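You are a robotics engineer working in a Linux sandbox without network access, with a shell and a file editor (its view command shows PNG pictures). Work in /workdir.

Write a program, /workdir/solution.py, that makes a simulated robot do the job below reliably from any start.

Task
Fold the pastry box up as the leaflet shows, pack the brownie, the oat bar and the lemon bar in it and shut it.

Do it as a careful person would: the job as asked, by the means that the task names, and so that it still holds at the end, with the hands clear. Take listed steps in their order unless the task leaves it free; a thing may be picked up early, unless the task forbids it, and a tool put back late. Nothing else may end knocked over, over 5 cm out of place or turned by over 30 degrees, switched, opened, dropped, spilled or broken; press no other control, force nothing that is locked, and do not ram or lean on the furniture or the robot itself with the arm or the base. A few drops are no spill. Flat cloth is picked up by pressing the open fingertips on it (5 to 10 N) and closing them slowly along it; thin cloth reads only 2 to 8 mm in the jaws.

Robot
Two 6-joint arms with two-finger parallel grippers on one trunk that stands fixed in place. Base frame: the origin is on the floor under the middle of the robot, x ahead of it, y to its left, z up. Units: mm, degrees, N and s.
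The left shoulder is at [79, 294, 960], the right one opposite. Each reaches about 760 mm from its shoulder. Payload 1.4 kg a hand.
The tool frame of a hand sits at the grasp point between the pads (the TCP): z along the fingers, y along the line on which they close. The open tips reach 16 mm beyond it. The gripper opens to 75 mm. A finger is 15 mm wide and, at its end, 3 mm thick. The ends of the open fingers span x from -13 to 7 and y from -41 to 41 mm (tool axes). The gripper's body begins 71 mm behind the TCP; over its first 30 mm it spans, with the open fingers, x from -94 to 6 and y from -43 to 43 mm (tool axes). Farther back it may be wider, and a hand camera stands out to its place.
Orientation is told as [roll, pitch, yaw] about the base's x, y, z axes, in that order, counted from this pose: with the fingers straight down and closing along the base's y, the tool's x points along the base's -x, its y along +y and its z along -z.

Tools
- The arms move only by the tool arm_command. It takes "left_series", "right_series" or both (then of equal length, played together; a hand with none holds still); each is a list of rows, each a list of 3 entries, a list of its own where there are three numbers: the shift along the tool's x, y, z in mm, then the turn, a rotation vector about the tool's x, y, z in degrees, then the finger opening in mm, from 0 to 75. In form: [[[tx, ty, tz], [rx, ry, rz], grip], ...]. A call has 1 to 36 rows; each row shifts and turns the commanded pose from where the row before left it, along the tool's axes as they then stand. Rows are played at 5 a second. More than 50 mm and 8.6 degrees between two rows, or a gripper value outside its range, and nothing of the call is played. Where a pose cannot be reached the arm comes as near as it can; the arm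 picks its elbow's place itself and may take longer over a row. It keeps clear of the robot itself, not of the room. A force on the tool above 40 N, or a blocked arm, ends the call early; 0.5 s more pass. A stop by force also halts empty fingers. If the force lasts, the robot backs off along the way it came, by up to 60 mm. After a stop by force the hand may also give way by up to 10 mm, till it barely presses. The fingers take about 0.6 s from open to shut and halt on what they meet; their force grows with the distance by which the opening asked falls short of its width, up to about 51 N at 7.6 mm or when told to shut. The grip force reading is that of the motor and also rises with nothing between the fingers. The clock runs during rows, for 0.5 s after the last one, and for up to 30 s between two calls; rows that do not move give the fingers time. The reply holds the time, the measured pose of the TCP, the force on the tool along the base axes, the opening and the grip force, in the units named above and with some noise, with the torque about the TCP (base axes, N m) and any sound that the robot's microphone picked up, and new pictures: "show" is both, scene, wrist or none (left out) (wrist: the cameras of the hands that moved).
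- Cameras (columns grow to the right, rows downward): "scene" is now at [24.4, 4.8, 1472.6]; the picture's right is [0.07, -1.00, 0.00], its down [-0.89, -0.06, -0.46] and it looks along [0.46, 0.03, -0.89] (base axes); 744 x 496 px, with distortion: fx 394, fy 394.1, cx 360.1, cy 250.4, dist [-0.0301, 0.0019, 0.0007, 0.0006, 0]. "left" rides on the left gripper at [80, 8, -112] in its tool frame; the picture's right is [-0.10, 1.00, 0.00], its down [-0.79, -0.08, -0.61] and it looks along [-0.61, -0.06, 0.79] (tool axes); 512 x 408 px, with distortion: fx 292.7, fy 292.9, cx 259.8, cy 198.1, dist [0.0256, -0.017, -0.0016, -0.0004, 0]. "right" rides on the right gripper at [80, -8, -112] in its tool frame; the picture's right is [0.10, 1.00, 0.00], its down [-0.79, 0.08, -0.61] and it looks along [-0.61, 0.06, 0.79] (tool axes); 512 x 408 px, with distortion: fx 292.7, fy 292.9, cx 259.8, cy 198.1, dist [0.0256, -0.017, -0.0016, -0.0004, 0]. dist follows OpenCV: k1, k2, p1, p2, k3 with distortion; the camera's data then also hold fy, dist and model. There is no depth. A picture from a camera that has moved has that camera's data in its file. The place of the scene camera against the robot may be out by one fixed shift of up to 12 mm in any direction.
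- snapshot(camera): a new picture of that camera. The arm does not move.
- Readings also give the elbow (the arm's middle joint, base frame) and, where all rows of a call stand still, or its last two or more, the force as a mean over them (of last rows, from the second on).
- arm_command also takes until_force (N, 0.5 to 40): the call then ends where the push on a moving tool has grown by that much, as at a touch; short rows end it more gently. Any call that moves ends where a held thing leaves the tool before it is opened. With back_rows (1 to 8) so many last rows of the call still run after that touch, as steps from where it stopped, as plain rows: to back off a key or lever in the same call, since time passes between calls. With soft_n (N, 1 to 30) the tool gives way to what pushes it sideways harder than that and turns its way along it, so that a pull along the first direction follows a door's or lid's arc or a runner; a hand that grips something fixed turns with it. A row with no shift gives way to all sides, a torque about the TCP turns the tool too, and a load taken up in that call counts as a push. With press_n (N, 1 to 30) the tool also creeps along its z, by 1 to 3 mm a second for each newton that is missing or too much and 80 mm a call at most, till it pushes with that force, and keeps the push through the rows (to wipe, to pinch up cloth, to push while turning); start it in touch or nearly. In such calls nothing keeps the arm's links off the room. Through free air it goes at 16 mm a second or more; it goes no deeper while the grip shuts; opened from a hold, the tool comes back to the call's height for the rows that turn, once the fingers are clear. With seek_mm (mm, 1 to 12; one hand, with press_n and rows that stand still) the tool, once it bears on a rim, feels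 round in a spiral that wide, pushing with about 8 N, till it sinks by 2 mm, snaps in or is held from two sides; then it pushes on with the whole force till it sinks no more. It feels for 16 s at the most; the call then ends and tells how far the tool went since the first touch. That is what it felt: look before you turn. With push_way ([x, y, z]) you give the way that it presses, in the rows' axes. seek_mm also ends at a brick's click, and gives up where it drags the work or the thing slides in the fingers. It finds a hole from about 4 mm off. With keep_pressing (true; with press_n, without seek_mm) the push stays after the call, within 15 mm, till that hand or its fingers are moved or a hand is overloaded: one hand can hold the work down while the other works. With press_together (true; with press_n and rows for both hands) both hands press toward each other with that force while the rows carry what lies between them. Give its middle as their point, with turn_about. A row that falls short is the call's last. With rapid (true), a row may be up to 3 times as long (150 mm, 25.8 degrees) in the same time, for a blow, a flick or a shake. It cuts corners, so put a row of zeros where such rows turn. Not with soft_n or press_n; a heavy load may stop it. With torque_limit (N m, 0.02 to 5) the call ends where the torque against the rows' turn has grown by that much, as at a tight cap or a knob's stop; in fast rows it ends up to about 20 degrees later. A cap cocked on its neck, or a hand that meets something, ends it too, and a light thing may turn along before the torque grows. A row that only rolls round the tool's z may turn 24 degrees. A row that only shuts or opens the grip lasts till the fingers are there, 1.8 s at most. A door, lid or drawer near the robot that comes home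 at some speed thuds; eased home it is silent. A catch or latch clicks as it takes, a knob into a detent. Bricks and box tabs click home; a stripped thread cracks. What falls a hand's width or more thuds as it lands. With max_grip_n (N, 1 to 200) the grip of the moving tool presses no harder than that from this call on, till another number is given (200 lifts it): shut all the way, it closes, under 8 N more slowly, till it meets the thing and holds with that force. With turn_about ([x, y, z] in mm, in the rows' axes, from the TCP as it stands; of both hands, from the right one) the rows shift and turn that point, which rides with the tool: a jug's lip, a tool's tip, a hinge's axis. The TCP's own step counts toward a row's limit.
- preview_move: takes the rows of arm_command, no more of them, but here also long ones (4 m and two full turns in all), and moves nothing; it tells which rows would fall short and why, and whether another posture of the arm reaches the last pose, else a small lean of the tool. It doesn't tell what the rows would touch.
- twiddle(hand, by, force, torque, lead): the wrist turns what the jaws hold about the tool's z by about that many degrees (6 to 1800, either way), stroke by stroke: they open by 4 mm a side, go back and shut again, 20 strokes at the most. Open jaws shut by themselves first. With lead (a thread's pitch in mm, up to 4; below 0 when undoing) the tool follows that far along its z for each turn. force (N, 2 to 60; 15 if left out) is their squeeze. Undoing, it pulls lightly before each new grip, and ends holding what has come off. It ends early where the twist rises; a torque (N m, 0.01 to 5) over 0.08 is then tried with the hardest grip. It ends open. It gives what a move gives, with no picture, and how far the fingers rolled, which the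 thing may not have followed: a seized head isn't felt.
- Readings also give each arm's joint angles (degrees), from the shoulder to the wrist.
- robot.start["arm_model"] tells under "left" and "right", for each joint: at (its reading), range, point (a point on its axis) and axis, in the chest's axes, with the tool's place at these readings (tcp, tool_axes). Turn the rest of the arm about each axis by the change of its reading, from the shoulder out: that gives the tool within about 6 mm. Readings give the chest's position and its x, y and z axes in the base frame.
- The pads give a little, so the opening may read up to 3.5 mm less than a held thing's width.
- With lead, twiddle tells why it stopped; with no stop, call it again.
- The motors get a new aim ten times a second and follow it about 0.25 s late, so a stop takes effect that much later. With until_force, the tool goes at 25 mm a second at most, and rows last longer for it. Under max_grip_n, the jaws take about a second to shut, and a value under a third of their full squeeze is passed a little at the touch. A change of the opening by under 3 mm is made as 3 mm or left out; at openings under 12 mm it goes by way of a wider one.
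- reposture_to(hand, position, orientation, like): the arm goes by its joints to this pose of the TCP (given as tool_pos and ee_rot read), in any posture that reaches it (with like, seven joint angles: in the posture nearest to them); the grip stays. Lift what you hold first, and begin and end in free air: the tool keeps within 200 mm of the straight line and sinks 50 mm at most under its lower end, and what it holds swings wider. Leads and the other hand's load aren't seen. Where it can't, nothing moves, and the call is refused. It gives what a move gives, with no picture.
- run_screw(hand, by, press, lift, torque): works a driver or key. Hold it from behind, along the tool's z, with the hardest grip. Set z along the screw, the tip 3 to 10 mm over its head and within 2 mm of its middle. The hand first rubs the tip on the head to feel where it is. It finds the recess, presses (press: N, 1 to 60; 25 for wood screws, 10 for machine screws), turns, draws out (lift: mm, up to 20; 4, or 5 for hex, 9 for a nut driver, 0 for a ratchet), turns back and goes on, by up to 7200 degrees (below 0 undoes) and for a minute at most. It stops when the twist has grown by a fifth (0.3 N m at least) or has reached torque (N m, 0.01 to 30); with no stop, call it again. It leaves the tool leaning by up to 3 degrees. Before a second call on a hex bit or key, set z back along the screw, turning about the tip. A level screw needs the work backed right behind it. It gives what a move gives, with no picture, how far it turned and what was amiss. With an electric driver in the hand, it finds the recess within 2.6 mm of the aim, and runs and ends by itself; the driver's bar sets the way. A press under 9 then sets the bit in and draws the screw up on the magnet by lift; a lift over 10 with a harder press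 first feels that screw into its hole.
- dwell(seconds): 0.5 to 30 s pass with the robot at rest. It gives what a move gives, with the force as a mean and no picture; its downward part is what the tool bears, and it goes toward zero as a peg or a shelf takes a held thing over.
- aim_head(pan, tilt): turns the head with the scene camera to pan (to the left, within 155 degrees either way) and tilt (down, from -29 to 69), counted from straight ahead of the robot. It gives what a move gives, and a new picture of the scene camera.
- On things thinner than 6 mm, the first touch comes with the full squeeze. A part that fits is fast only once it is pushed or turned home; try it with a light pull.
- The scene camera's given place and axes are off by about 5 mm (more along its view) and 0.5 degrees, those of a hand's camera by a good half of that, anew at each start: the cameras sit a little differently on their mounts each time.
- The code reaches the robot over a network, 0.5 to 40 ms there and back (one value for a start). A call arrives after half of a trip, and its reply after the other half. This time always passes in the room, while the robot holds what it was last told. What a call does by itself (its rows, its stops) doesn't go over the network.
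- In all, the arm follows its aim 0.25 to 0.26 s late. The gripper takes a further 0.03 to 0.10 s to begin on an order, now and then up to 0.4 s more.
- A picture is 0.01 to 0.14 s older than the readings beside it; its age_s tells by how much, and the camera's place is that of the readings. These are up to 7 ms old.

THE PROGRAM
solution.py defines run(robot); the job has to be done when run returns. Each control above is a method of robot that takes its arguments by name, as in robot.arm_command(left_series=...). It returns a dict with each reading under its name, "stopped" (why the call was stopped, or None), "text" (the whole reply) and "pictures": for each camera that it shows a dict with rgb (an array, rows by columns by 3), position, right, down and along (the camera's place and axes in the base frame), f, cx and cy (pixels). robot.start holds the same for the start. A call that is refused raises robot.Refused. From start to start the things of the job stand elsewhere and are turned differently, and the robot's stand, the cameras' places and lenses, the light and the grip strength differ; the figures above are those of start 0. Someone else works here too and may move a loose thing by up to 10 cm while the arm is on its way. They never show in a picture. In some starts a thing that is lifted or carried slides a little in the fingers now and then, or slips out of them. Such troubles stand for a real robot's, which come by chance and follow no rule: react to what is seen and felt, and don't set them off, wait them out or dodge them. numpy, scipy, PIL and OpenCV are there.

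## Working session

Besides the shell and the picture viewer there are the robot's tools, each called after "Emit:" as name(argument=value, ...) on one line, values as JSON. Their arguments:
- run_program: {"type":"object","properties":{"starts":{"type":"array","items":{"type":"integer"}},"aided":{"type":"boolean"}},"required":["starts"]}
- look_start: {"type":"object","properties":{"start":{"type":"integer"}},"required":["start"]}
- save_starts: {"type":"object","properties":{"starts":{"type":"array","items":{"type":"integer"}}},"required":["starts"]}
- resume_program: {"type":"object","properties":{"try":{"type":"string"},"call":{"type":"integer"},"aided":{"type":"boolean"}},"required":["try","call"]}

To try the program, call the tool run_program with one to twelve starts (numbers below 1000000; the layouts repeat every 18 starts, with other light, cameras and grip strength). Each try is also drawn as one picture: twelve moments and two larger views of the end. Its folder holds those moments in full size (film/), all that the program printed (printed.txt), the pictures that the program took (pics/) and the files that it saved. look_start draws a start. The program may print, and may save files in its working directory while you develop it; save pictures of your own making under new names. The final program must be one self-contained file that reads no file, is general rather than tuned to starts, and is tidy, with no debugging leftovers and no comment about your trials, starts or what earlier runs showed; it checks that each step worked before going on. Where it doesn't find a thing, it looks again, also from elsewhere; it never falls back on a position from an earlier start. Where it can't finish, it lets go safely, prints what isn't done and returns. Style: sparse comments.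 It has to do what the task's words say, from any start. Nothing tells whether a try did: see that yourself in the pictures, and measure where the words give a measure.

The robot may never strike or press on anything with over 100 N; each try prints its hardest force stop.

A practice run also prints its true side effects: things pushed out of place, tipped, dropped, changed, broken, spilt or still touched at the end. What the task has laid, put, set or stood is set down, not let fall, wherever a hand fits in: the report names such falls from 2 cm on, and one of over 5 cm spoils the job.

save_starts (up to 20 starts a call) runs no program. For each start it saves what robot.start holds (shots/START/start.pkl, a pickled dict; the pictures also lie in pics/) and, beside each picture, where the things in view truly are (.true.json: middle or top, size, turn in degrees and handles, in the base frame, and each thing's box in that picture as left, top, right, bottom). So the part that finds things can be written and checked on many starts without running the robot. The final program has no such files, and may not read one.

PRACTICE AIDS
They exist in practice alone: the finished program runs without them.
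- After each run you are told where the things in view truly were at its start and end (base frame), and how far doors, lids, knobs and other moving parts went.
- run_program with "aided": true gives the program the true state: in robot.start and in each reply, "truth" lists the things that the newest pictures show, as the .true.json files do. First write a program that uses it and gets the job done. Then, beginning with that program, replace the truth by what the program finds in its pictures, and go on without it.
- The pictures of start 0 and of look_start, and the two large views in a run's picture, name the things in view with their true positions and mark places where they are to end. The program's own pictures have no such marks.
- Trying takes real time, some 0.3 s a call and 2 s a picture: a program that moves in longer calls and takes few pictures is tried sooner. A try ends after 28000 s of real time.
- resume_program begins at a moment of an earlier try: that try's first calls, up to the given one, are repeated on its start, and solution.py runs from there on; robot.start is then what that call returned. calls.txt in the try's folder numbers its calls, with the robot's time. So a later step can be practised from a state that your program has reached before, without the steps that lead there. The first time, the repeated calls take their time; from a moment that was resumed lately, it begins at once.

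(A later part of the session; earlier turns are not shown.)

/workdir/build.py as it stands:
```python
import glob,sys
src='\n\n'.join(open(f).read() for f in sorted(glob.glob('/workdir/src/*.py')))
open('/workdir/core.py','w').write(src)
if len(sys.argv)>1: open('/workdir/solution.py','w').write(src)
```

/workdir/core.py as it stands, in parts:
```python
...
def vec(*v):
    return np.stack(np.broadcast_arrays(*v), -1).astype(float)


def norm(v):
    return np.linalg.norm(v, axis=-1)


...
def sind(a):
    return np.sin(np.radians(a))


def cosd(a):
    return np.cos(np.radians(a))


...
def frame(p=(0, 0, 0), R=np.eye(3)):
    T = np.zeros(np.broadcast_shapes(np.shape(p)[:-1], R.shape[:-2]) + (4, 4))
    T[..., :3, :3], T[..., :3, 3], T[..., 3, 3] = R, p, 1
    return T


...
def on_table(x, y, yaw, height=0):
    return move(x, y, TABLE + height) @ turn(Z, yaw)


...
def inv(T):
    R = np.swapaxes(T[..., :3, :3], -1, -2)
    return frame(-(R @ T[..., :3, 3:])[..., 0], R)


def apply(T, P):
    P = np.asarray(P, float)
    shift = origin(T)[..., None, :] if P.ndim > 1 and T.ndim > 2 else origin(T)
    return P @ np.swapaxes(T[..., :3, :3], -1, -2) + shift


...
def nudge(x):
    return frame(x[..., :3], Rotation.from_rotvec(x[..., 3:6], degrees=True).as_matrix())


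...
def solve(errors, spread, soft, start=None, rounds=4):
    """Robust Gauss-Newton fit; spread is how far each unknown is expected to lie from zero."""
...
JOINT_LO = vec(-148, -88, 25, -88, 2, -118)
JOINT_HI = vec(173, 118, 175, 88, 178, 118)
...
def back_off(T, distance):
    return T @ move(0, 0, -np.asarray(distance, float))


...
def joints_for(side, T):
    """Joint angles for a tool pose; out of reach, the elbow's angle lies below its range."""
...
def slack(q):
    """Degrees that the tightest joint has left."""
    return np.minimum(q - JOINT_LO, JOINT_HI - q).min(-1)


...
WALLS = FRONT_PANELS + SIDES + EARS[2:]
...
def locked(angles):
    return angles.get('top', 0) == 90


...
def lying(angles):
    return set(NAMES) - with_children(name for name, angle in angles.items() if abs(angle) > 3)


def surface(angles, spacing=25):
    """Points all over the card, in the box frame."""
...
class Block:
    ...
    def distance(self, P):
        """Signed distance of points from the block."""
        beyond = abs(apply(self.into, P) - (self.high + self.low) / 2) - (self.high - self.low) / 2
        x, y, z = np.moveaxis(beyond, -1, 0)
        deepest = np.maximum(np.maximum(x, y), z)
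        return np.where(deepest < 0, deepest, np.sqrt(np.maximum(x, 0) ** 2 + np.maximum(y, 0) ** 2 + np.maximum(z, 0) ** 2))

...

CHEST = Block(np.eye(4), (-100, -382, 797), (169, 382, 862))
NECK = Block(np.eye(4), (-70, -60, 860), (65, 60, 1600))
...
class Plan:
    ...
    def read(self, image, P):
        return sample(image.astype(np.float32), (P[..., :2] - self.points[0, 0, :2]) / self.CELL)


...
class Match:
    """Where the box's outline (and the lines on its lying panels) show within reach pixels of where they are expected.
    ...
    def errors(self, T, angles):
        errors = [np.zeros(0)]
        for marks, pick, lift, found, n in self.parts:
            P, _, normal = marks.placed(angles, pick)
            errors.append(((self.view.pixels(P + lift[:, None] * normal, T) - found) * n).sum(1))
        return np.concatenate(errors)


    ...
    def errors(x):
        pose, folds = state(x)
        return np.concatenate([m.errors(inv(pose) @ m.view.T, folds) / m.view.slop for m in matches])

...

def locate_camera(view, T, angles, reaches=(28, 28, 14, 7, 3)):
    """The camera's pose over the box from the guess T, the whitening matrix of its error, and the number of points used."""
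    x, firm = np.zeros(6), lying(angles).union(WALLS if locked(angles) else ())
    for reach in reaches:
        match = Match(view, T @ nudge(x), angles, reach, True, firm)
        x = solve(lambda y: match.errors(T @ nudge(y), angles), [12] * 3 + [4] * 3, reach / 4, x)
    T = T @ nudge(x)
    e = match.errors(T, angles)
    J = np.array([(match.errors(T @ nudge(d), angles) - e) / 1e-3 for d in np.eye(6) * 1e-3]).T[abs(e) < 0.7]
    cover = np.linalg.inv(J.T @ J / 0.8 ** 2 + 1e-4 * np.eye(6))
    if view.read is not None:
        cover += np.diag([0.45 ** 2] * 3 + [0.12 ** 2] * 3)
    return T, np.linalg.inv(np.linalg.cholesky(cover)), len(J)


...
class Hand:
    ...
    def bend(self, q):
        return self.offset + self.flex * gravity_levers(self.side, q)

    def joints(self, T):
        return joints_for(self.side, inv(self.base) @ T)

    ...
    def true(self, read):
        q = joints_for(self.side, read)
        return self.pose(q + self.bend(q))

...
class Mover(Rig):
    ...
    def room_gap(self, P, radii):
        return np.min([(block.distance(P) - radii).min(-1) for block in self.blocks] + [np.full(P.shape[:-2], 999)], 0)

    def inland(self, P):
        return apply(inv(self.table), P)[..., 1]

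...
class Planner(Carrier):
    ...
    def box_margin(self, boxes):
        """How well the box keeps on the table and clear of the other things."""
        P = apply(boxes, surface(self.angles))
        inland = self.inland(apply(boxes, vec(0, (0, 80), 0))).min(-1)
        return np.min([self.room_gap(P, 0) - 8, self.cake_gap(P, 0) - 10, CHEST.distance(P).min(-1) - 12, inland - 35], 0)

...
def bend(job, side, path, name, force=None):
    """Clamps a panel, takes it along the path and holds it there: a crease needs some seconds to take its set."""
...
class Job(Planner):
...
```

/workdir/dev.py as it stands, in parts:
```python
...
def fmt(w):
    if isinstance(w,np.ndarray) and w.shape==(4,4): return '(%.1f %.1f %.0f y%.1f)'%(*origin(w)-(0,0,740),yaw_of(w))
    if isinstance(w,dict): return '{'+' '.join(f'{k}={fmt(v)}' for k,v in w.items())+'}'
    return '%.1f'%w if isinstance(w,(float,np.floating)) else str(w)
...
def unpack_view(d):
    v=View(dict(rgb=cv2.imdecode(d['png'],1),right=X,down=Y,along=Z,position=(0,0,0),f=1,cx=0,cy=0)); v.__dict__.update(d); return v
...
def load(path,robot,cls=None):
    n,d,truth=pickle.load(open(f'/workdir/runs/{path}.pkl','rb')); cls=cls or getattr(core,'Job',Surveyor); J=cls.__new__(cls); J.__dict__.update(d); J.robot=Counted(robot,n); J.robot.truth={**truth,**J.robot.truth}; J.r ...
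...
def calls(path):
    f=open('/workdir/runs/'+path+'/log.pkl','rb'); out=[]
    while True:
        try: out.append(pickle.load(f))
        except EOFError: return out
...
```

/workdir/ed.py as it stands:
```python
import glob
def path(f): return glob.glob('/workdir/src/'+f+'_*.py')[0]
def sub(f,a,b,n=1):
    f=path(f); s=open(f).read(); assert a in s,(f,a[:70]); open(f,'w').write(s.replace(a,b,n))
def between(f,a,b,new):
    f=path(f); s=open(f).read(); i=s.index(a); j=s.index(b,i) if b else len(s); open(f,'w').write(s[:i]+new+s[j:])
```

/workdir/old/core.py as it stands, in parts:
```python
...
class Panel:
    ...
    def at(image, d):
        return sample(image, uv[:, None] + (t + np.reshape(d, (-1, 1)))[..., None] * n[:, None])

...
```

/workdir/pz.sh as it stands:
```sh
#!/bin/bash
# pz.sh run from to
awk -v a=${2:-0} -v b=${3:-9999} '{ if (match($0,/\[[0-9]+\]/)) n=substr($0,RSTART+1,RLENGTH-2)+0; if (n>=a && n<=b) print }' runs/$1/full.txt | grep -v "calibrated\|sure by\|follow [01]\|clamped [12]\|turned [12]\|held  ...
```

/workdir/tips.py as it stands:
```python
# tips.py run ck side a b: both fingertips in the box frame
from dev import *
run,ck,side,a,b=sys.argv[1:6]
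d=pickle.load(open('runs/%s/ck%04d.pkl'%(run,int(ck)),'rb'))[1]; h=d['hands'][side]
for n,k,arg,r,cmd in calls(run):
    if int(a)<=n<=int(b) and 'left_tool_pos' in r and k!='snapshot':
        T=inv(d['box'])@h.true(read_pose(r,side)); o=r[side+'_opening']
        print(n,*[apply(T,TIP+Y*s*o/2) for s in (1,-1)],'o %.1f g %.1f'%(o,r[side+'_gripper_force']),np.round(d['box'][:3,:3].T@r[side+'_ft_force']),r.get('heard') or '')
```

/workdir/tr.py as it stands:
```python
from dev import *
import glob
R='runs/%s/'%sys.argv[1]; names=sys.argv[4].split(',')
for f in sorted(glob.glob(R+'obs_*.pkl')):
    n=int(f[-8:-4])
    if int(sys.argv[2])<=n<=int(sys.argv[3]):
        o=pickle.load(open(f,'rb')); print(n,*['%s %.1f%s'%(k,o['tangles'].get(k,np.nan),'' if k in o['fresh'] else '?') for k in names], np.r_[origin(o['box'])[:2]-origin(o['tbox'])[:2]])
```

```bash
cd /workdir && python3 tips.py 105_start42 1125 right 1132 1178; python3 tr.py 105_start42 1120 1180 "front,top,inner"; ls runs/105_start42 | head -30 | tr '\n' ' '; ls runs/105_start42/pics | tail -12
```

```text
1132 [-74.  -55.7  52.8] [-74.  -96.3  42.9] o 41.8 g 1.3 [-3. -3.  5.] 
1133 [-75.1 -69.5  25.1] [-75.2 -96.2  25.1] o 26.7 g 4.7 [-2. -2.  8.] 
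1134 [-77.2 -73.3  22.1] [-77.5 -99.1  22.5] o 25.8 g 1.2 [ 1. -0.  3.] 
1135 [-77.  -73.3  22.4] [-77.3 -99.1  22.8] o 25.8 g 2.1 [-0. -0.  1.] 
1136 [-77.4 -74.5  19.9] [ -77.8 -100.3   20.2] o 25.8 g 1.2 [-0.  0. 19.] 
1137 [-77.6 -74.6  19.9] [ -78.  -100.4   20.3] o 25.8 g 0.5 [-1. -1. 20.] 
1138 [-77.6 -74.6  19.9] [ -78.  -100.4   20.3] o 25.8 g 0.6 [-0.  0. 19.] 
1139 [-80.1 -91.9  17.1] [ -79.9 -100.9   17.2] o 9.0 g 26.9 [ 6.  2. 26.] 
1140 [-82.5 -84.8  13.5] [ -82.4 -103.9   13.9] o 19.1 g 0.1 [ 1. -1. 28.] 
1141 [-79.7 -90.6  16.3] [-79.6 -99.9  16.4] o 9.3 g 33.6 [-4.  2. 25.] 
1142 [-82.1 -86.7  11. ] [ -82.  -100.9   11. ] o 14.2 g 0.5 [-1.  1. 27.] click, click
1143 [-71.7 -74.5  16.2] [-71.7 -98.6  16.3] o 24.1 g 0.1 [-1. -1.  0.] 
1144 [-73.  -73.8  59.3] [-73.  -97.9  59.4] o 24.1 g 0.0 [ 2.  1. -1.] 
1146 [-73.  -73.7  59.3] [-73.  -97.8  59.4] o 24.1 g 0.1 [ 1.  0. -0.] 
1147 [-71.8 -81.3  61.2] [-71.8 -89.7  61.3] o 8.4 g 53.8 [-3. -1. -1.] 
1148 [-71.7 -73.2  60.9] [-71.7 -97.6  61.1] o 24.4 g 0.0 [-3. -1.  0.] 
1149 [-71.7 -73.2  60.9] [-71.7 -97.6  61.1] o 24.4 g 0.1 [-1. -1. -0.] 
1150 [-72.  -81.3  61.2] [-72.  -89.4  61.2] o 8.1 g 53.9 [-3.  0. -1.] 
1151 [-71.9 -73.4  61.4] [-71.9 -97.5  61.5] o 24.1 g 0.1 [-0. -0.  0.] 
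1152 [-71.9 -73.4  61.4] [-71.9 -97.5  61.5] o 24.1 g 0.1 [0. 1. 0.] 
1153 [-71.9 -81.4  61. ] [-71.9 -89.8  61. ] o 8.4 g 54.0 [ 0. -1.  1.] 
1154 [-73.2 -73.4  60.6] [-73.1 -97.8  60.7] o 24.4 g 0.1 [ 2.  1. -1.] 
1155 [-71.7 -80.9  61. ] [-71.7 -89.3  61. ] o 8.4 g 53.9 [-3. -2.  1.] 
1156 [-72.9 -72.9  60. ] [-72.8 -97.3  60.1] o 24.4 g 0.0 [ 2.  1. -0.] 
1157 [-72.9 -72.9  60. ] [-72.8 -97.3  60.1] o 24.4 g 0.1 [ 2.  0. -0.] 
1158 [-72.2 -80.9  60.7] [-72.2 -89.3  60.7] o 8.4 g 53.8 [-3. -2.  0.] 
1159 [-72.2 -73.   60.8] [-72.1 -97.4  60.8] o 24.4 g 0.1 [0. 0. 0.] 
1160 [-72.2 -73.   60.8] [-72.1 -97.4  60.8] o 24.4 g 0.0 [-0. -1.  0.] 
1161 [-72.2 -81.1  60.8] [-72.2 -89.5  60.8] o 8.4 g 53.7 [-0. -1. -0.] 
1162 [-72.1 -73.2  60.8] [-72.1 -97.6  60.9] o 24.4 g 0.0 [-0.  0. -0.] 
1163 [-72.2 -81.3  60.8] [-72.1 -89.7  60.8] o 8.4 g 53.7 [ 0.  0. -0.] 
1164 [-72.2 -73.3  60.8] [-72.1 -97.7  60.9] o 24.4 g 0.1 [-0. -1. -0.] 
1165 [-72.2 -73.3  60.8] [-72.1 -97.7  60.9] o 24.4 g 0.0 [-0.  0. -1.] 
1166 [-72.2 -81.4  60.8] [-72.1 -89.5  60.8] o 8.1 g 54.2 [ 0. -1.  0.] 
1167 [-72.1 -73.4  60.8] [-72.  -97.5  60.9] o 24.1 g 0.0 [ 1. -1. -0.] 
1168 [-72.1 -73.4  60.8] [-72.  -97.5  60.9] o 24.1 g 0.0 [-0. -0. -0.] 
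1169 [-72.1 -81.5  60.8] [-72.1 -89.6  60.8] o 8.1 g 53.7 [0. 1. 0.] 
1170 [-72.1 -73.5  60.8] [-72.1 -97.6  60.9] o 24.1 g 0.1 [0. 0. 0.] 
1171 [-72.1 -81.5  60.8] [-72.1 -89.6  60.8] o 8.1 g 54.4 [0. 0. 0.] 
1172 [-72.1 -73.5  60.8] [-72.1 -97.6  60.9] o 24.1 g 0.0 [-0.  0. -0.] 
1173 [-72.1 -73.5  60.8] [-72.1 -97.6  60.9] o 24.1 g 0.0 [ 0.  0. -0.] 
1174 [-72.1 -81.4  60.8] [-72.  -89.5  60.8] o 8.1 g 54.4 [ 1. -1. -0.] 
1175 [-72.1 -73.5  60.9] [-72.1 -97.6  61. ] o 24.1 g 0.1 [ 0. -1.  1.] 
1176 [-72.1 -73.5  60.9] [-72.1 -97.6  61. ] o 24.1 g 0.4 [-1. -0.  1.] 
1177 [-75.6 -83.8  66.4] [-75.6 -83.8  66.4] o 0.0 g 38.8 [-6. -1.  0.] 
1178 [-75.7 -83.8  66.7] [-75.7 -83.8  66.7] o 0.0 g 39.9 [-1. -0.  0.] 
1125 front 46.5 top 0.8 inner 29.7 [-2.5  1.4]
calls.txt ck0077.pkl ck0097.pkl ck0249.pkl ck0268.pkl ck0295.pkl ck0318.pkl ck0339.pkl ck0358.pkl ck0371.pkl ck0383.pkl ck0395.pkl ck0411.pkl ck0424.pkl ck0437.pkl ck0452.pkl ck0465.pkl ck0477.pkl ck0489.pkl ck0505.pkl ck0518.pkl ck0531.pkl ck0680.pkl ck0744.pkl ck0767.pkl ck0829.pkl ck0854.pkl ck0876.pkl ck0886.pkl ck0906.pkl 962_scene.json
962_scene.png
966_scene.json
966_scene.png
968_scene.json
968_scene.png
976_left.json
976_left.png
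982_scene.json
982_scene.png
989_scene.json
989_scene.png
```

```bash
cd /workdir && cat > t9.py <<'E'
from dev import *
for n,k,arg,r,cmd in calls('105_start42'):
    if n in (1131,1133,1143,1144,1146,1147,1177): print(n,r['right_joint angles'],r['right_tool_pos'],r['right_ee_rot'])
print(JOINT_LO,JOINT_HI)
E
python3 t9.py; ls runs/105_start42/pics | grep "^11[2-9]" | grep png | tr '\n' ' '
```

```text
1122_scene.png 1129_scene.png 1141_scene.png 1145_scene.png 1147_scene.png 1158_right.png 115_left.png 1162_scene.png 1166_scene.png 1168_scene.png 1182_right.png 118_scene.png Traceback (most recent call last):
  File "/workdir/t9.py", line 3, in <module>
    if n in (1131,1133,1143,1144,1146,1147,1177): print(n,r['right_joint angles'],r['right_tool_pos'],r['right_ee_rot'])
                                                          ~^^^^^^^^^^^^^^^^^^^^^^
KeyError: 'right_joint angles'
```

```bash
cd /workdir && cat > t9.py <<'E'
from dev import *
for n,k,arg,r,cmd in calls('105_start42'):
    if n in (1131,1133,1143,1144,1146,1147,1177) and 'right_joint angles' in r: print(n,r['right_joint angles'],r['right_tool_pos'],r['right_ee_rot'])
print(JOINT_LO,JOINT_HI)
d=pickle.load(open('runs/105_start42/ck1125.pkl','rb'))[1]; h=d['hands']['right']; print(h.errors)
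for n,k,arg,r,cmd in calls('105_start42'):
    if n in (1146,):
        T=h.true(cmd['right']); way=back_off(T,np.linspace(0,25,4)); q=h.joints(way); print(q-h.bend(q), slack(q-h.bend(q)))
E
python3 t9.py
```

```text
1133 [37.7, 69.5, 0.0, 48.4, 81.0, 84.0, 15.4] [354.3, -35.5, 778.9] [0.5, 19.8, 21.4]
1143 [37.4, 70.3, 0.0, 48.6, 79.5, 84.6, 15.1] [358.6, -37.7, 770.1] [0.2, 19.1, 21.5]
1144 [37.5, 66.8, 0.0, 45.6, 86.1, 84.6, 15.1] [357.6, -37.5, 813.3] [0.2, 19.3, 21.5]
1146 [37.5, 66.8, 0.0, 45.6, 86.1, 84.6, 15.1] [357.6, -37.4, 813.3] [0.2, 19.3, 21.5]
1147 [37.6, 67.0, 0.0, 44.8, 86.7, 84.7, 15.1] [358.6, -36.8, 815.2] [0.1, 19.2, 21.6]
1177 [37.4, 66.7, 0.0, 44.7, 87.8, 83.6, 15.1] [354.8, -36.7, 820.3] [0.9, 20.1, 21.4]
[-148.  -88.   25.  -88.    2. -118.] [173. 118. 175.  88. 178. 118.]
[-0.2 -1.7  0.6 -1.   0.1  0.6  0.1  0.1  0.2  0.  -7.2  2.  -2.1 -0.1 -0.3  1.9  0.8  2.6 -0.3  0.   0. ]
[[37.3 66.8 45.3 86.3 84.4 14.9]
 [37.2 67.4 42.2 88.7 84.5 14.8]
 [37.1 68.3 38.8 91.4 84.5 14.7]
 [37.1 69.4 34.7 94.3 84.5 14.6]] [ 1.7 -0.7 -3.4 -6.3]
```

```bash
cd /workdir && for s in 37 38 40 42 49 65; do d=runs/105_start$s; echo $s calls $(wc -l < $d/calls.txt) pics $(ls $d/pics | grep -c png) $(ls -l --time-style=+%H:%M $d/full.txt | awk '{print $6}') $(tail -1 $d/calls.txt | cut -c1-80); done; ./pz.sh 105_start49 0 9999 110 | grep -v "obs \|cake \|close \|pressed\|heard\|gripped\|follow\|sure"; head -20 runs/105_start49/printed.txt
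```

```text
37 calls 348 pics 82 05:39 348 1035.9 s aim_head
38 calls 600 pics 123 05:47 600 1463.7 s aim_head
40 calls 505 pics 126 05:43 505 1305.0 s aim_head
42 calls 1179 pics 206 06:12 1179 2570.1 s aim_head
49 calls 903 pics 179 06:04 903 2207.2 s aim_head
65 calls 825 pics 152 06:05 825 2149.5 s aim_head
[55] carry lemon bar right (603 -129 y114) (602 -120 y-135) [15 -1.7 5. ] 50
[57] carry lemon bar right (611 -132 y113) (551 -137 y134) [ 4.9 -4.2 5. ] 33
[66] carry oat bar left (527 -64 y-155) (466 -153 y134) [19 2.6 9. ] 55
[77] carry brownie right (702 -10 y-1.5) (620 -36 y74) [-16 0. 9. ] 55
[82] carry brownie right (713 -17 y-7.5) (603 -18 y14) [-12 0.9 9. ] 55
[84] carry brownie right (722 -16 y-5.7) (620 -36 y14) [-7.6 1.7 9. ] 55
[89] TROUBLE missed the brownie
[99] carry brownie right (702 -10 y88) (654 -36 y104) [ 0. 16 9. ] 55
[101] carry brownie right (717 -14 y81) (654 -36 y104) [1.7 7.6 9. ] 55
[110] Pinch fside left [ 0. -1. 58.] 25
[122] pinched 23 False 46
[128] Pinch fside left [ 0. -1. 58.] 25
[142] pinched 31 False 47
[148] Pinch fside left [ 0. -1. 58.] 25
[167] pinched 58 True 48
[175] Fold fside left [ 0. -1. -12.] 25
[180] squeezed 3.5
[193] Pinch nside left [ 0. 1. 58.] 6.0
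[207] pinched 27 True 51
[215] place 4 16 12 1 (350 156 y84)
[215] slide 16 (350 156 y84) 12
[225] rubbed {left=2.8 right=7.8} {left=-3.4 right=0.7}
[230] slide 7 (350 156 y84) 12
[240] rubbed {left=6.7 right=7.9} {left=0.4 right=-6.6}
[245] Pinch nside left [ 0. 1. 58.] 13
[265] pinched 58 True 48
[273] Fold nside left [ 0. 1. -12.] 11
[280] squeezed 3.5
[295] Pinch inner left [10. 1. 58.] 12
[306] pinched 27 True 50
[312] Pinch inner left [10. 1. 58.] 13
[331] pinched 58 True 47
[339] Ear ffront ear left [ -1. -12. 110. 14.] 13
[360] Ear nfront ear right [ 1. -24. 152. 0.] 13
[380] Ear fback ear left [ -1. 0. 110. 0.] 14
[402] Ear fback ear left [ 1. -12. 152. 14.] 4.7
[422] place 5 11 15 1 (353 25 y11)
[422] carry oat bar right (466 -153 y134) (516 -238 y-165) [ 2.6 -0. 4.5] 24
[431] carry lemon bar right (551 -137 y134) (602 -188 y134) [-0.5 0. 4.5] 33
[440] carry brownie right (654 -36 y104) (670 -121 y74) [-0. -3.3 4.5] 41
[442] carry brownie right (669 -40 y112) (670 -121 y74) [-0. -3.3 4.5] 41
[444] carry brownie right (685 -40 y102) (670 -121 y74) [0. 9.5 5. ] 44
[453] slide 20 (355 124 y97) 2.1
 [460] stopped row 5 (right hand): the force on the tool passed its limit at 42 N 
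[461] TROUBLE stopped in row 5 (right hand): the force on the tool passed its limit at 42 N 
[470] place 6 11 22 3 (376 16 y10)
[470] slide 45 (409 46 y40) 13
[486] rubbed {left=8.8 right=8.9} {left=2.1 right=-1.4}
[492] slide 34 (376 16 y10) 13
[505] rubbed {left=7.3 right=12} {left=-1.4 right=1.8}
[511] slide 16 (376 16 y10) 15
[525] rubbed {left=6.2 right=12} {left=-1.0 right=1.8}
[530] slide 10 (376 16 y10) 15
[543] rubbed {left=4.8 right=13} {left=-2.4 right=2.7}
[594] Ear ffront ear right [ 1. -12. 147. 0.] 25
[614] Ear nback ear left [ 1. 0. 70. 0.] 25
[633] Ear nback ear left [ -1. 0. 152. 0.] 6.5
[653] Lift front wall right [-20. 1. 0.] 24
[662] squeezed 3.3
[674] Lock inner wall right [45. 1. 22.] 25
 off: {'top': '90/80', 'inner': '90/99'}
[697] Seat front wall right [ 0. 90. 0.] 25
[701] seated 3.7 24
[706] Raise back wall left [ 0. -1. -24.] 23
[710] wall 8.8
[726] place 6 6 10 1 (502 92 y38)
[726] drag right 37 37 (502 92 y38)
[730] wall 8.8
 off: {'top': '90/80', 'inner': '90/99'}
[735] Wing nwing left [ 24. 0. 160.] 25
[739] wall 8.8
 off: {'top': '90/78', 'inner': '90/102'}
[756] Seat front wall right [-30. 90. -12.] 22
[761] seated 11 42
[766] place 4 4 11 1 (488 89 y40)
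[766] Wing fwing left [ 24. -12. 156.] 1.4
[770] wall 8.8
 off: {'flap': '0/-12'}
[784] Flap flap left [ 0. -1. -12. 0.3] 25
[788] wall 8.8
[804] Raise back wall left [ 0. -1. -12.] 25
[808] wall 8.8
 off: {'top': '90/80', 'back': '39/90'}
[820] Seat front wall right [-30. 90. -12.] 25
[825] seated 12 42
[830] carry oat bar right (516 -238 y-165) (499 44 3 y-142) [ 2.6 -0. 4.5] 24
[832] carry oat bar right (538 -252 y-152) (494 51 3 y-142) [-3.3 0. 4.5] 41
[834] carry oat bar right (546 -255 y-159) (516 -238 y104) [28 -0. 5. ] 50
[843] carry oat bar right (516 -238 y104) (499 44 3 y-142) [ 2.6 -0. 4.5] 24
[855] carry lemon bar right (602 -188 y134) (446 100 3 y-142) [-0.5 0. 4.5] 33
[867] carry brownie right (670 -121 y74) (507 142 3 y127) [-0. -3.3 4.5] 41
[879] Close lid left [ 0. -1. -12.] 23
[887] hold on 0.5 0.0 {lid=55 flap=76} 349 358
[892] closing 81 1.4
[893] closing 85 1.8
[894] closing 90 1.0
ALL DONE
final {'front': 90, 'top': 87, 'inner': 92, 'back': 88, 'lid': 92, 'flap': 88, 'nside': 90, 'nfront ear': 90, 
```

```bash
cd /workdir && cat > t9.py <<'E'
from dev import *
for run in ('105_start49','105_start65'):
    C=calls(run); T={int(l.split()[0]):float(l.split()[1]) for l in open('runs/%s/calls.txt'%run) if l.split()[0].isdigit()}
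    tot=0; big=[]; rowsum=0
    for n,k,arg,r,cmd in C:
        if n-1 not in T or n not in T: continue
        d=T[n]-T[n-1]
        if k=='arm_command': e=max(len(v) for x,v in arg.items() if 'series' in x)*0.2+0.5
        elif k=='dwell': e=arg['seconds']
        else: e=0
        rowsum+=e; tot+=d-e
        if d-e>4: big.append((n,k[:4],round(d-e)))
    print(run,'motion',round(rowsum),'other',round(tot),'big',sum(b[2] for b in big),big)
E
python3 t9.py; nproc; ps aux --sort=-%cpu | head -5 | cut -c1-150
```

```text
105_start49 motion 1736 other 470 big 279 [(7, 'arm_', 8), (9, 'arm_', 11), (32, 'arm_', 4), (55, 'snap', 4), (56, 'arm_', 10), (96, 'arm_', 5), (99, 'aim_', 5), (129, 'arm_', 5), (149, 'arm_', 5), (176, 'arm_', 5), (194, 'arm_', 5), (216, 'arm_', 17), (231, 'arm_', 4), (246, 'arm_', 4), (274, 'arm_', 5), (296, 'arm_', 5), (313, 'arm_', 5), (340, 'arm_', 5), (361, 'arm_', 5), (381, 'arm_', 5), (403, 'arm_', 5), (423, 'arm_', 16), (471, 'arm_', 15), (493, 'arm_', 4), (512, 'arm_', 6), (531, 'arm_', 4), (549, 'arm_', 4), (564, 'arm_', 4), (595, 'arm_', 4), (615, 'arm_', 5), (634, 'arm_', 5), (654, 'arm_', 4), (675, 'arm_', 4), (698, 'arm_', 4), (707, 'arm_', 4), (727, 'arm_', 9), (736, 'arm_', 4), (757, 'arm_', 5), (767, 'arm_', 8), (785, 'arm_', 5), (805, 'arm_', 5), (821, 'arm_', 6), (831, 'arm_', 5), (856, 'arm_', 5), (868, 'arm_', 4), (880, 'arm_', 4), (903, 'aim_', 9)]
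105_start65 motion 1639 other 508 big 363 [(7, 'snap', 9), (8, 'arm_', 11), (31, 'arm_', 5), (54, 'snap', 4), (55, 'arm_', 10), (95, 'arm_', 5), (122, 'arm_', 5), (143, 'arm_', 17), (163, 'arm_', 4), (181, 'arm_', 4), (196, 'arm_', 4), (211, 'arm_', 4), (230, 'arm_', 5), (259, 'arm_', 5), (281, 'arm_', 5), (298, 'arm_', 5), (325, 'arm_', 5), (345, 'arm_', 5), (364, 'arm_', 14), (402, 'arm_', 22), (410, 'arm_', 5), (428, 'arm_', 13), (432, 'arm_', 17), (440, 'arm_', 13), (444, 'arm_', 16), (452, 'arm_', 11), (456, 'arm_', 16), (472, 'arm_', 4), (492, 'arm_', 5), (508, 'arm_', 4), (523, 'arm_', 5), (539, 'snap', 4), (540, 'arm_', 5), (560, 'arm_', 9), (578, 'arm_', 4), (595, 'arm_', 5), (615, 'arm_', 5), (637, 'arm_', 4), (659, 'arm_', 4), (669, 'arm_', 17), (678, 'arm_', 4), (695, 'arm_', 6), (715, 'arm_', 5), (725, 'arm_', 5), (743, 'arm_', 5), (763, 'arm_', 4), (780, 'arm_', 6), (790, 'arm_', 5), (802, 'arm_', 4), (815, 'arm_', 5)]
2
USER       PID %CPU %MEM    VSZ   RSS TTY      STAT START   TIME COMMAND
root         1  0.2  0.3  68896 15948 ?        S<Ll Jan01   3:34 /process_api --firecracker-init --addr 0.0.0.0:2024 --max-ws-buffer-size 32768 --bloc
root     19526  0.1  0.0      0     0 ?        I    06:56   0:00 [kdamond.0]
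root     19236  0.0  0.0      0     0 ?        I    06:45   0:00 [kworker/0:1-virtio_vsock]
```

```bash
cd /workdir && ./pz.sh 105_start42 240 770 100 | grep -v "cake \|close \|heard\|gripped\|follow\|sure\|rubbed" | cut -c1-90 | sed -n 1,75p; echo; ./pz.sh 105_start37 100 400 100 | grep -v "cake \|close \|heard\|gripped\|follow\|sure\|rubbed"
```

```text
[247] obs (354 -33 y-5.5) 58/343
[248] obs (373 9.8 y8.0) 272/341
[248] TROUBLE could not move the box into reach
[249] obs (373 9.8 y8.0) 272/341
[249] Pinch fside left [-60. -1. 58.] 25
[260] pinched 27 True 52
[268] obs (374 10 y8.0) 386/487 fside 10>10 (12)
[268] Pinch fside left [-60. -1. 58.] 25
[287] pinched 58 True 49
[295] obs (375 11 y7.6) 357/468 fside 36>36 (40)
[295] Fold fside left [-30. -1. 0.] 25
[303] squeezed 2.0
[318] obs (375 8.6 y7.4) 383/483 fside 85>89 (88)
[318] Pinch nside left [30. 1. 48.] 12
[331] pinched 31 True 51
[339] obs (374 8.9 y7.2) 357/468 nside 20>20 (22)
[339] Pinch nside left [30. 1. 48.] 12
[352] pinched 35 False 47
[358] obs (373 10 y7.2) 295/446 nside 25>25 (30)
[358] Pinch nside left [30. 1. 48.] 10
[365] pinched 7.0 False 36
[371] obs (374 10 y7.3) 359/475 nside 25>25 (31)
[371] Pinch nside left [30. 1. 48.] 13
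[377] pinched 7.0 False 44
[383] obs (374 11 y7.2) 357/479 nside 25>25 (31)
[383] Pinch nside left [30. 1. 48.] 13
[389] pinched 7.0 False 45
[395] obs (373 11 y7.3) 372/476 nside 25>25 (31)
[395] Pinch nside left [30. 1. 48.] 10
[405] pinched 11 False 35
[411] obs (375 12 y7.4) 372/476 nside 25>26 (31)
[411] Pinch nside left [30. 1. 48.] 14
[418] pinched 7.0 False 36
[424] obs (375 13 y7.4) 381/481 nside 26>25 (31)
[424] Pinch nside left [30. 1. 48.] 14
[431] pinched 7.0 False 36
[437] obs (375 13 y7.2) 381/478 nside 25>25 (31)
[437] Pinch nside left [30. 1. 48.] 14
[446] pinched 7.0 False 36
[452] obs (377 14 y7.3) 385/482 nside 25>25 (31)
[452] Pinch nside left [30. 1. 40.] 19
[459] pinched 7.0 False 37
[465] obs (378 15 y7.4) 388/484 nside 25>26 (31)
[465] Pinch nside left [30. 1. 40.] 21
[471] pinched 7.0 False 44
[477] obs (379 15 y7.3) 391/486 nside 26>25 (31)
[477] Pinch nside left [30. 1. 40.] 22
[483] pinched 7.0 False 44
[489] obs (378 15 y7.3) 391/486 nside 25>24 (31)
[489] Pinch nside left [30. 1. 40.] 22
[499] pinched 19 False 35
[505] obs (383 16 y7.6) 361/474 nside 24>29 (34)
[505] Pinch nside left [30. 1. 40.] 25
[512] pinched 7.0 False 33
[518] obs (383 16 y7.5) 394/495 nside 29>28 (34)
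[518] Pinch nside left [30. 1. 40.] 25
[524] pinched 0 False 35
[531] obs (380 16 y7.4) 346/496
[531] place 5 15 8.6 1 (369 176 y60)
[531] carry lemon bar left (590 -97 y165) (113 579 y-164) [17. -0. 5.] 44
[543] carry brownie left (594 110 y4.7) (28 562 y105) [-0. -0.5 4.5] 33
[546] carry brownie left (599 103 y-5.7) (28 562 y105) [2.8 0.5 5. ] 33
[558] carry oat bar left (606 21 y-74) (-56 511 y45) [3.3 0. 4.5] 41
[569] slide 45 (411 123 y52) 13
[591] obs (404 114 y50) 39/278 fside 89>90 (87)
[592] obs (397 95 y39) 271/280 fside 89>88 (87)
[592] slide 27 (369 176 y60) 13
[616] obs (394 160 y52) 268/279 fside 88>87 (87)
[616] slide 10 (369 176 y60) 13
[637] obs (391 164 y53) 266/275 fside 87>87 (87)
[637] slide 9 (369 176 y60) 13
[658] obs (392 162 y53) 265/276 fside 87>87 (87)
[658] slide 9 (369 176 y60) 13
[679] obs (391 164 y53) 262/275 fside 87>88 (87)
[679] TROUBLE could not move the box into reach

[101] pinched 58 True 49
[109] obs (348 123 y-16) 430/438 fside 34>34 (37)
[109] Fold fside left [ 0. 1. 12.] 8.3
[116] squeezed 3.5
[131] obs (349 120 y-16) 449/455 fside 85>87 (88)
[131] Pinch nside left [60. -1. 48.] 6.6
[146] pinched 43 True 51
[154] obs (349 120 y-16) 417/451 nside 20>21 (23)
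[154] Pinch nside left [60. -1. 40.] 11
[169] pinched 35 True 46
[177] obs (345 119 y-16) 374/441 nside 28>29 (33)
[177] place 2 16 17 5 (345 184 y83)
[177] slide 45 (343 197 y28) 15
[199] obs (354 174 y19) 256/267 fside 87>88 (88)
[199] slide 45 (314 182 y71) 11
[219] obs (314 183 y70) 13/198 fside 88>88 (88)
[220] obs (316 164 y40) 210/217 fside 88>89 (88)
[220] slide 40 (345 184 y83) 11
[240] obs (347 183 y82) 39/206 fside 89>89 (88)
[241] obs (337 180 y69) 197/197 fside 89>91 (88)
[241] slide 16 (345 184 y83) 11
[257] obs (345 185 y80) 204/206 fside 91>91 (88)
[272] obs (345 185 y80) 228/230
[289] obs (345 185 y80) 229/230
[304] obs (345 185 y80) 228/230
[304] Pinch nside left [ 0. 1. 58.] 12
[312] pinched 7.0 False 34
[318] obs (344 187 y81) 303/323 nside 29>35 (33)
[318] Fold nside left [ 0. 1. -12.] 11
[325] squeezed 3.5
[342] obs (343 188 y80) 387/412 nside 85>86 (88)
[342] place 8 14 18 4 (363 169 y-6.3)
[342] TROUBLE found no free way
[343] obs (343 186 y81) 265/286
[343] place 8 14 24 6 (383 143 y-9.2)
[343] TROUBLE found no free way
[344] obs (343 186 y81) 265/286
[344] place 9 14 11 1 (354 49 y-6.1)
[344] TROUBLE found no free way
[345] obs (343 186 y81) 269/286
[345] place 9 14 11 1 (376 106 y-13)
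[345] TROUBLE found no free way
[346] obs (343 186 y81) 264/286
[346] place 9 14 20 1 (365 94 y-7.1)
[346] TROUBLE found no free way
[347] obs (343 186 y81) 266/286
[347] place 8 14 10 5 (358 161 y-4.2)
[347] TROUBLE found no free way
GAVE UP enough
final {'front': 0, 'top': 0, 'inner': 0, 'back': 0, 'lid': 0, 'flap': 0, 'nside': 88, 'nfront ear': 
```

```bash
cd /workdir && for d in runs/09[4-9]* runs/10[0-6]*; do [ -f $d/full.txt ] && awk -v r=${d#runs/} '/ carry /{n=$3} /gripped/{printf "%s:%s/%s ", substr(n,1,1),$3,$4; c++} /lowered/{printf "(%s) ",$3} /Slipped|left the tool|lost the|missed the (b|o|l)/{printf "X "} END{if(c)print "<" r}' $d/full.txt; done | cut -c1-420; ./pz.sh 105_start65 655 700 140
```

```text
o:44.8/6.5 (44.8) o:44.8/5.0 (44.8) <094_start29
X X X X X X o:45.1/2.5 (44.9) X X o:44.9/6.3 (44.9) X b:47.8/6.5 (47.8) l:40.0/3.0 (40.0) <094_start33
X l:37.9/6.3 (37.9) X X X o:44.9/5.4 (44.9) X l:39.4/4.0 (39.4) X X l:39.6/1.7 l:39.6/1.9 (39.6) X X o:44.9/6.0 (44.9) X o:44.9/5.2 (44.9) X b:48.5/4.1 (48.5) l:38.4/1.9 l:38.4/2.1 (38.4) <094_start36
X l:40.0/3.6 (40.0) X X X X X o:44.9/6.2 (44.9) X b:46.9/6.3 (46.9) X l:40.0/3.6 (40.0) <094_start43
X l:58.1/18.4 (64.8) <096_start22
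l:38.4/5.1 (38.1) <096_start30
X l:39.6/3.7 (39.6) o:45.0/6.8 (45.0) X X b:48.6/2.4 (48.6) <096_start31
o:44.9/5.6 (44.9) X l:63.5/2.8 (63.5) <096_start47
o:44.9/6.2 (44.9) b:48.8/4.8 (48.8) X l:39.8/3.7 (39.8) <104_start33
X b:48.6/3.1 (48.6) X X X X X X X <105_start37
l:40.1/3.1 (40.1) X X X X X o:44.9/5.5 (44.9) X l:39.8/3.4 (40.1) b:49.6/4.2 (49.3) <105_start38
o:44.9/8.1 (44.9) X l:62.8/2.6 (62.8) X X X X l:39.0/3.7 (39.0) X X X X b:48.0/3.4 (48.0) <105_start40
X l:39.1/3.8 (39.1) o:44.9/5.3 (44.9) X X X X X l:38.6/4.9 (38.6) X b:48.4/4.4 (48.4) o:44.9/6.2 (44.9) X X X X <105_start42
l:40.9/3.8 (40.9) o:44.9/6.1 (44.9) b:47.7/0.0 b:47.7/0.1 X b:49.5/4.0 (49.5) X X X X X o:45.1/6.8 (45.1) l:40.0/3.4 (40.0) b:49.3/3.6 (49.5) o:45.3/2.2 (44.9) o:44.9/5.3 (44.9) l:40.0/3.5 (40.0) b:49.3/3.5 (49.3) <105_start49
o:44.9/6.2 (44.9) X l:63.3/3.0 (63.3) X X X X X X b:47.5/4.4 (47.5) o:44.9/5.4 (44.9) X l:39.5/4.2 (39.5) X X l:38.6/4.9 (38.6) o:44.9/6.6 (44.9) X b:48.7/1.4 b:48.7/1.5 (48.2) X <105_start65
[658] obs (381 6.6 y32) 298/462
[658] Seat front wall right [ 0. 90. 0.] 25
[663] seated 6.0 26
[668] obs (380 7.2 y32) 409/553
[668] place 6 6 11 5 (488 89 y40)
[668] drag right 29 29 (488 89 y40)
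[672] wall 8.8
[677] obs (491 86 y39) 403/404
[677] Raise back wall left [ 0. -1. 0.] 24
[681] wall 8.8
[694] obs (496 84 y39) 498/576 back 37>39 (38) lid 8>6 (8)
[694] Wing nwing left [ 12. 0. 160.] 25
[698] wall 8.8
```

```bash
cd /workdir && cp -r src bak/src105 && cat > e1.py <<'E'
from ed import *
sub('c',"(-100, -382, 797), (169, 382, 862)","(-100, -421, 797), (169, 421, 862)")
sub('e','''def locate_camera(view, T, angles, reaches=(28, 28, 14, 7, 3)):
    """The camera's pose over the box from the guess T, the whitening matrix of its error, and the number of points used."""
    x, firm = np.zeros(6), lying(angles).union(WALLS if locked(angles) else ())
    for reach in reaches:
        match = Match(view, T @ nudge(x), angles, reach, True, firm)
''','''def firm(angles):
    return lying(angles).union(WALLS if locked(angles) else ())


def fit_shift(view, T, angles, tip, start):
    """How far a hand's tip lies from where it is thought to be, if its camera is thought to be at T; all in the box frame.

    Also gives how many points agree with that.
    """
    def camera(x):
        return frame(tip) @ nudge(x) @ frame(-tip) @ T

    x = np.r_[start, np.zeros(4)]
    for reach in (9, 5, 3):
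        match = Match(view, camera(x), angles, reach, True, firm(angles))
        x = solve(lambda y: match.errors(camera(y), angles), (6, 6, 2, 0.6, 0.6, 0.6), reach / 4, x)
    return x[:3], (abs(match.errors(camera(x), angles)) < 0.9).sum()


def locate_camera(view, T, angles, reaches=(28, 28, 14, 7, 3)):
    """The camera's pose over the box from the guess T, the whitening matrix of its error, and the number of points used."""
    x = np.zeros(6)
    for reach in reaches:
        match = Match(view, T @ nudge(x), angles, reach, True, firm(angles))
''')
E
python3 e1.py && python3 build.py && cat > t9.py <<'E'
from dev import *
import glob,re
for run in sys.argv[1:]:
    log=open('runs/%s/full.txt'%run).read().split('\n'); steps=[(int(m[1]),m[2]) for l in log for m in [re.match(r'\[(\d+)\] ((?:Pinch|Fold|Ear|Lift|Lock|Seat|Raise|Wing|Flap|Close) .*?(?:left|right))',l)] if m]
    for f in sorted(glob.glob('runs/%s/obs_*.pkl'%run)):
        d=pickle.load(open(f,'rb')); n=int(f[-8:-4])
        if len(d['views'])<2: continue
        v=unpack_view(d['views'][1]); box=d['box']; ang=d['found']; T=inv(box)@v.T
        st=[s for k,s in steps if k<n][-1]; side=st.split()[-1]
        tip=apply(inv(box),v.arms[side=='right'][:2].mean(0)); t=time.time()
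        starts=[(0,0)]+[(r*cosd(a),r*sind(a)) for r in (7,) for a in range(0,360,60)]
        R=[fit_shift(v,T,ang,tip,s) for s in starts]
        b=max(R,key=lambda r:r[1]-(norm(r[0])/5)**2)
        q=joints_for(side,v.read)
        print(n,st.replace('near ','n').replace('far ','f'),'q2 %d'%q[2],R[0][0][:2],R[0][1],'|',b[0],b[1]) if b[1]>R[0][1]+4 or norm(b[0])>3 else print(n,st[:5],'%.0f/%d'%(norm(b[0]),b[1]),end='; ')
    print('\n',time.time()-t)
E
python3 t9.py 105_start38 105_start49 105_start65
```

```text
95 Pinch 1/67; 113 Pinch 1/43; 198 Pinch 1/50; 218 Fold  1/90; 247 Pinch 1/16; 269 Fold  2/82; 286 Pinch 2/45; 315 Pinch 2/46; 326 Pinch 1/50; 353 Pinch 2/45; 374 Ear f 1/89; 394 Ear n 1/132; 413 Ear f 1/96; 526 Ear f 0/42; 546 Ear n 1/157; 
 1.0588293075561523
128 Pinch 0/47; 148 Pinch 1/26; 175 Pinch 1/31; 193 Fold  1/124; 215 Pinch 1/28; 273 Pinch 1/18; 295 Fold  2/73; 312 Pinch 1/41; 339 Pinch 2/33; 360 Ear f 2/84; 380 Ear n 1/102; 402 Ear f 1/89; 422 Ear f 1/97; 614 Ear f 2/31; 633 Ear n 0/124; 653 Ear n 0/193; 674 Lift  1/51; 697 Lock  2/64; 706 Seat  3/72; 726 Raise 0/3; 756 Wing  2/100; 766 Seat front wall right q2 48 [-1.2 -0. ] 66 | [-0.8 -5.7 -0.1] 85
784 Wing  1/73; 804 Flap  0/4; 820 Raise 0/5; 830 Seat  1/72; 902 Close 0/0; 
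 0.9571645259857178
94 Pinch 1/41; 121 Pinch 1/40; 142 Fold  1/116; 229 Pinch 1/15; 258 Pinch 2/16; 280 Fold  1/86; 297 Pinch 1/41; 324 Pinch inner left q2 111 [1.1 0.1] 35 | [ 1.1 -0.4 -0.1] 41
344 Ear n 1/151; 363 Ear f 1/88; 427 Ear f 1/81; 559 Ear n 2/223; 594 Ear f 1/49; 636 Lift  1/53; 658 Lock inner wall right q2 55 [ 5.2 -2. ] 69 | [-5.4 -3.  -0.2] 73
668 Seat  2/75; 694 Raise 1/10; 714 Wing  2/121; 724 Seat  1/53; 742 Wing  2/87; 762 Flap  0/4; 779 Raise 1/22; 789 Seat  2/58; 
 1.0608689785003662
```

```bash
cd /workdir && cat > t9.py <<'E'
from dev import *
from scipy import ndimage
n,d,truth=pickle.load(open('runs/105_start37/ck0342.pkl','rb'))
J=Job.__new__(Job); J.__dict__.update(d); J.cakes={}
print(fmt(J.box),J.box_margin(J.box[None]))
xs,ys=np.arange(230,561,15),np.arange(-100,300,15)
for yaw in (81,65,50,35,20,5,-6):
    m=J.box_margin(on_table(xs[:,None],ys,yaw)); ok=np.argwhere(m>0)
    print(yaw,'max',m.max().round(),'at',xs[np.unravel_index(m.argmax(),m.shape)[0]],ys[np.unravel_index(m.argmax(),m.shape)[1]],'n',len(ok),'at(343,186)',J.box_margin(on_table(343,186,yaw)[None]).round(), 'y at x=350',ys[m[8]>0][[0,-1]] if (m[8]>0).any() else None)
P=apply(J.box,surface(J.angles)); print(J.room_gap(P,0)-8,CHEST.distance(P).min()-12,J.inland(apply(J.box,vec(0,(0,80),0))).min()-35)
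E
python3 t9.py
```

```text
(343.6 188.0 0 y80.6) [3.]
81 max 8.0 at 350 290 n 20 at(343,186) [3.] y at x=350 [215 290]
65 max -2.0 at 350 290 n 0 at(343,186) [-6.] y at x=350 None
50 max -0.0 at 350 -100 n 0 at(343,186) [-6.] y at x=350 None
35 max 12.0 at 365 -100 n 31 at(343,186) [-0.] y at x=350 [-100  290]
20 max 37.0 at 380 -70 n 126 at(343,186) [12.] y at x=350 [-100  290]
5 max 60.0 at 380 -100 n 236 at(343,186) [42.] y at x=350 [-100  290]
-6 max 75.0 at 380 215 n 235 at(343,186) [39.] y at x=350 [-100  290]
2.9957934713311367 3.5516430094406086 92.67556685118822
```

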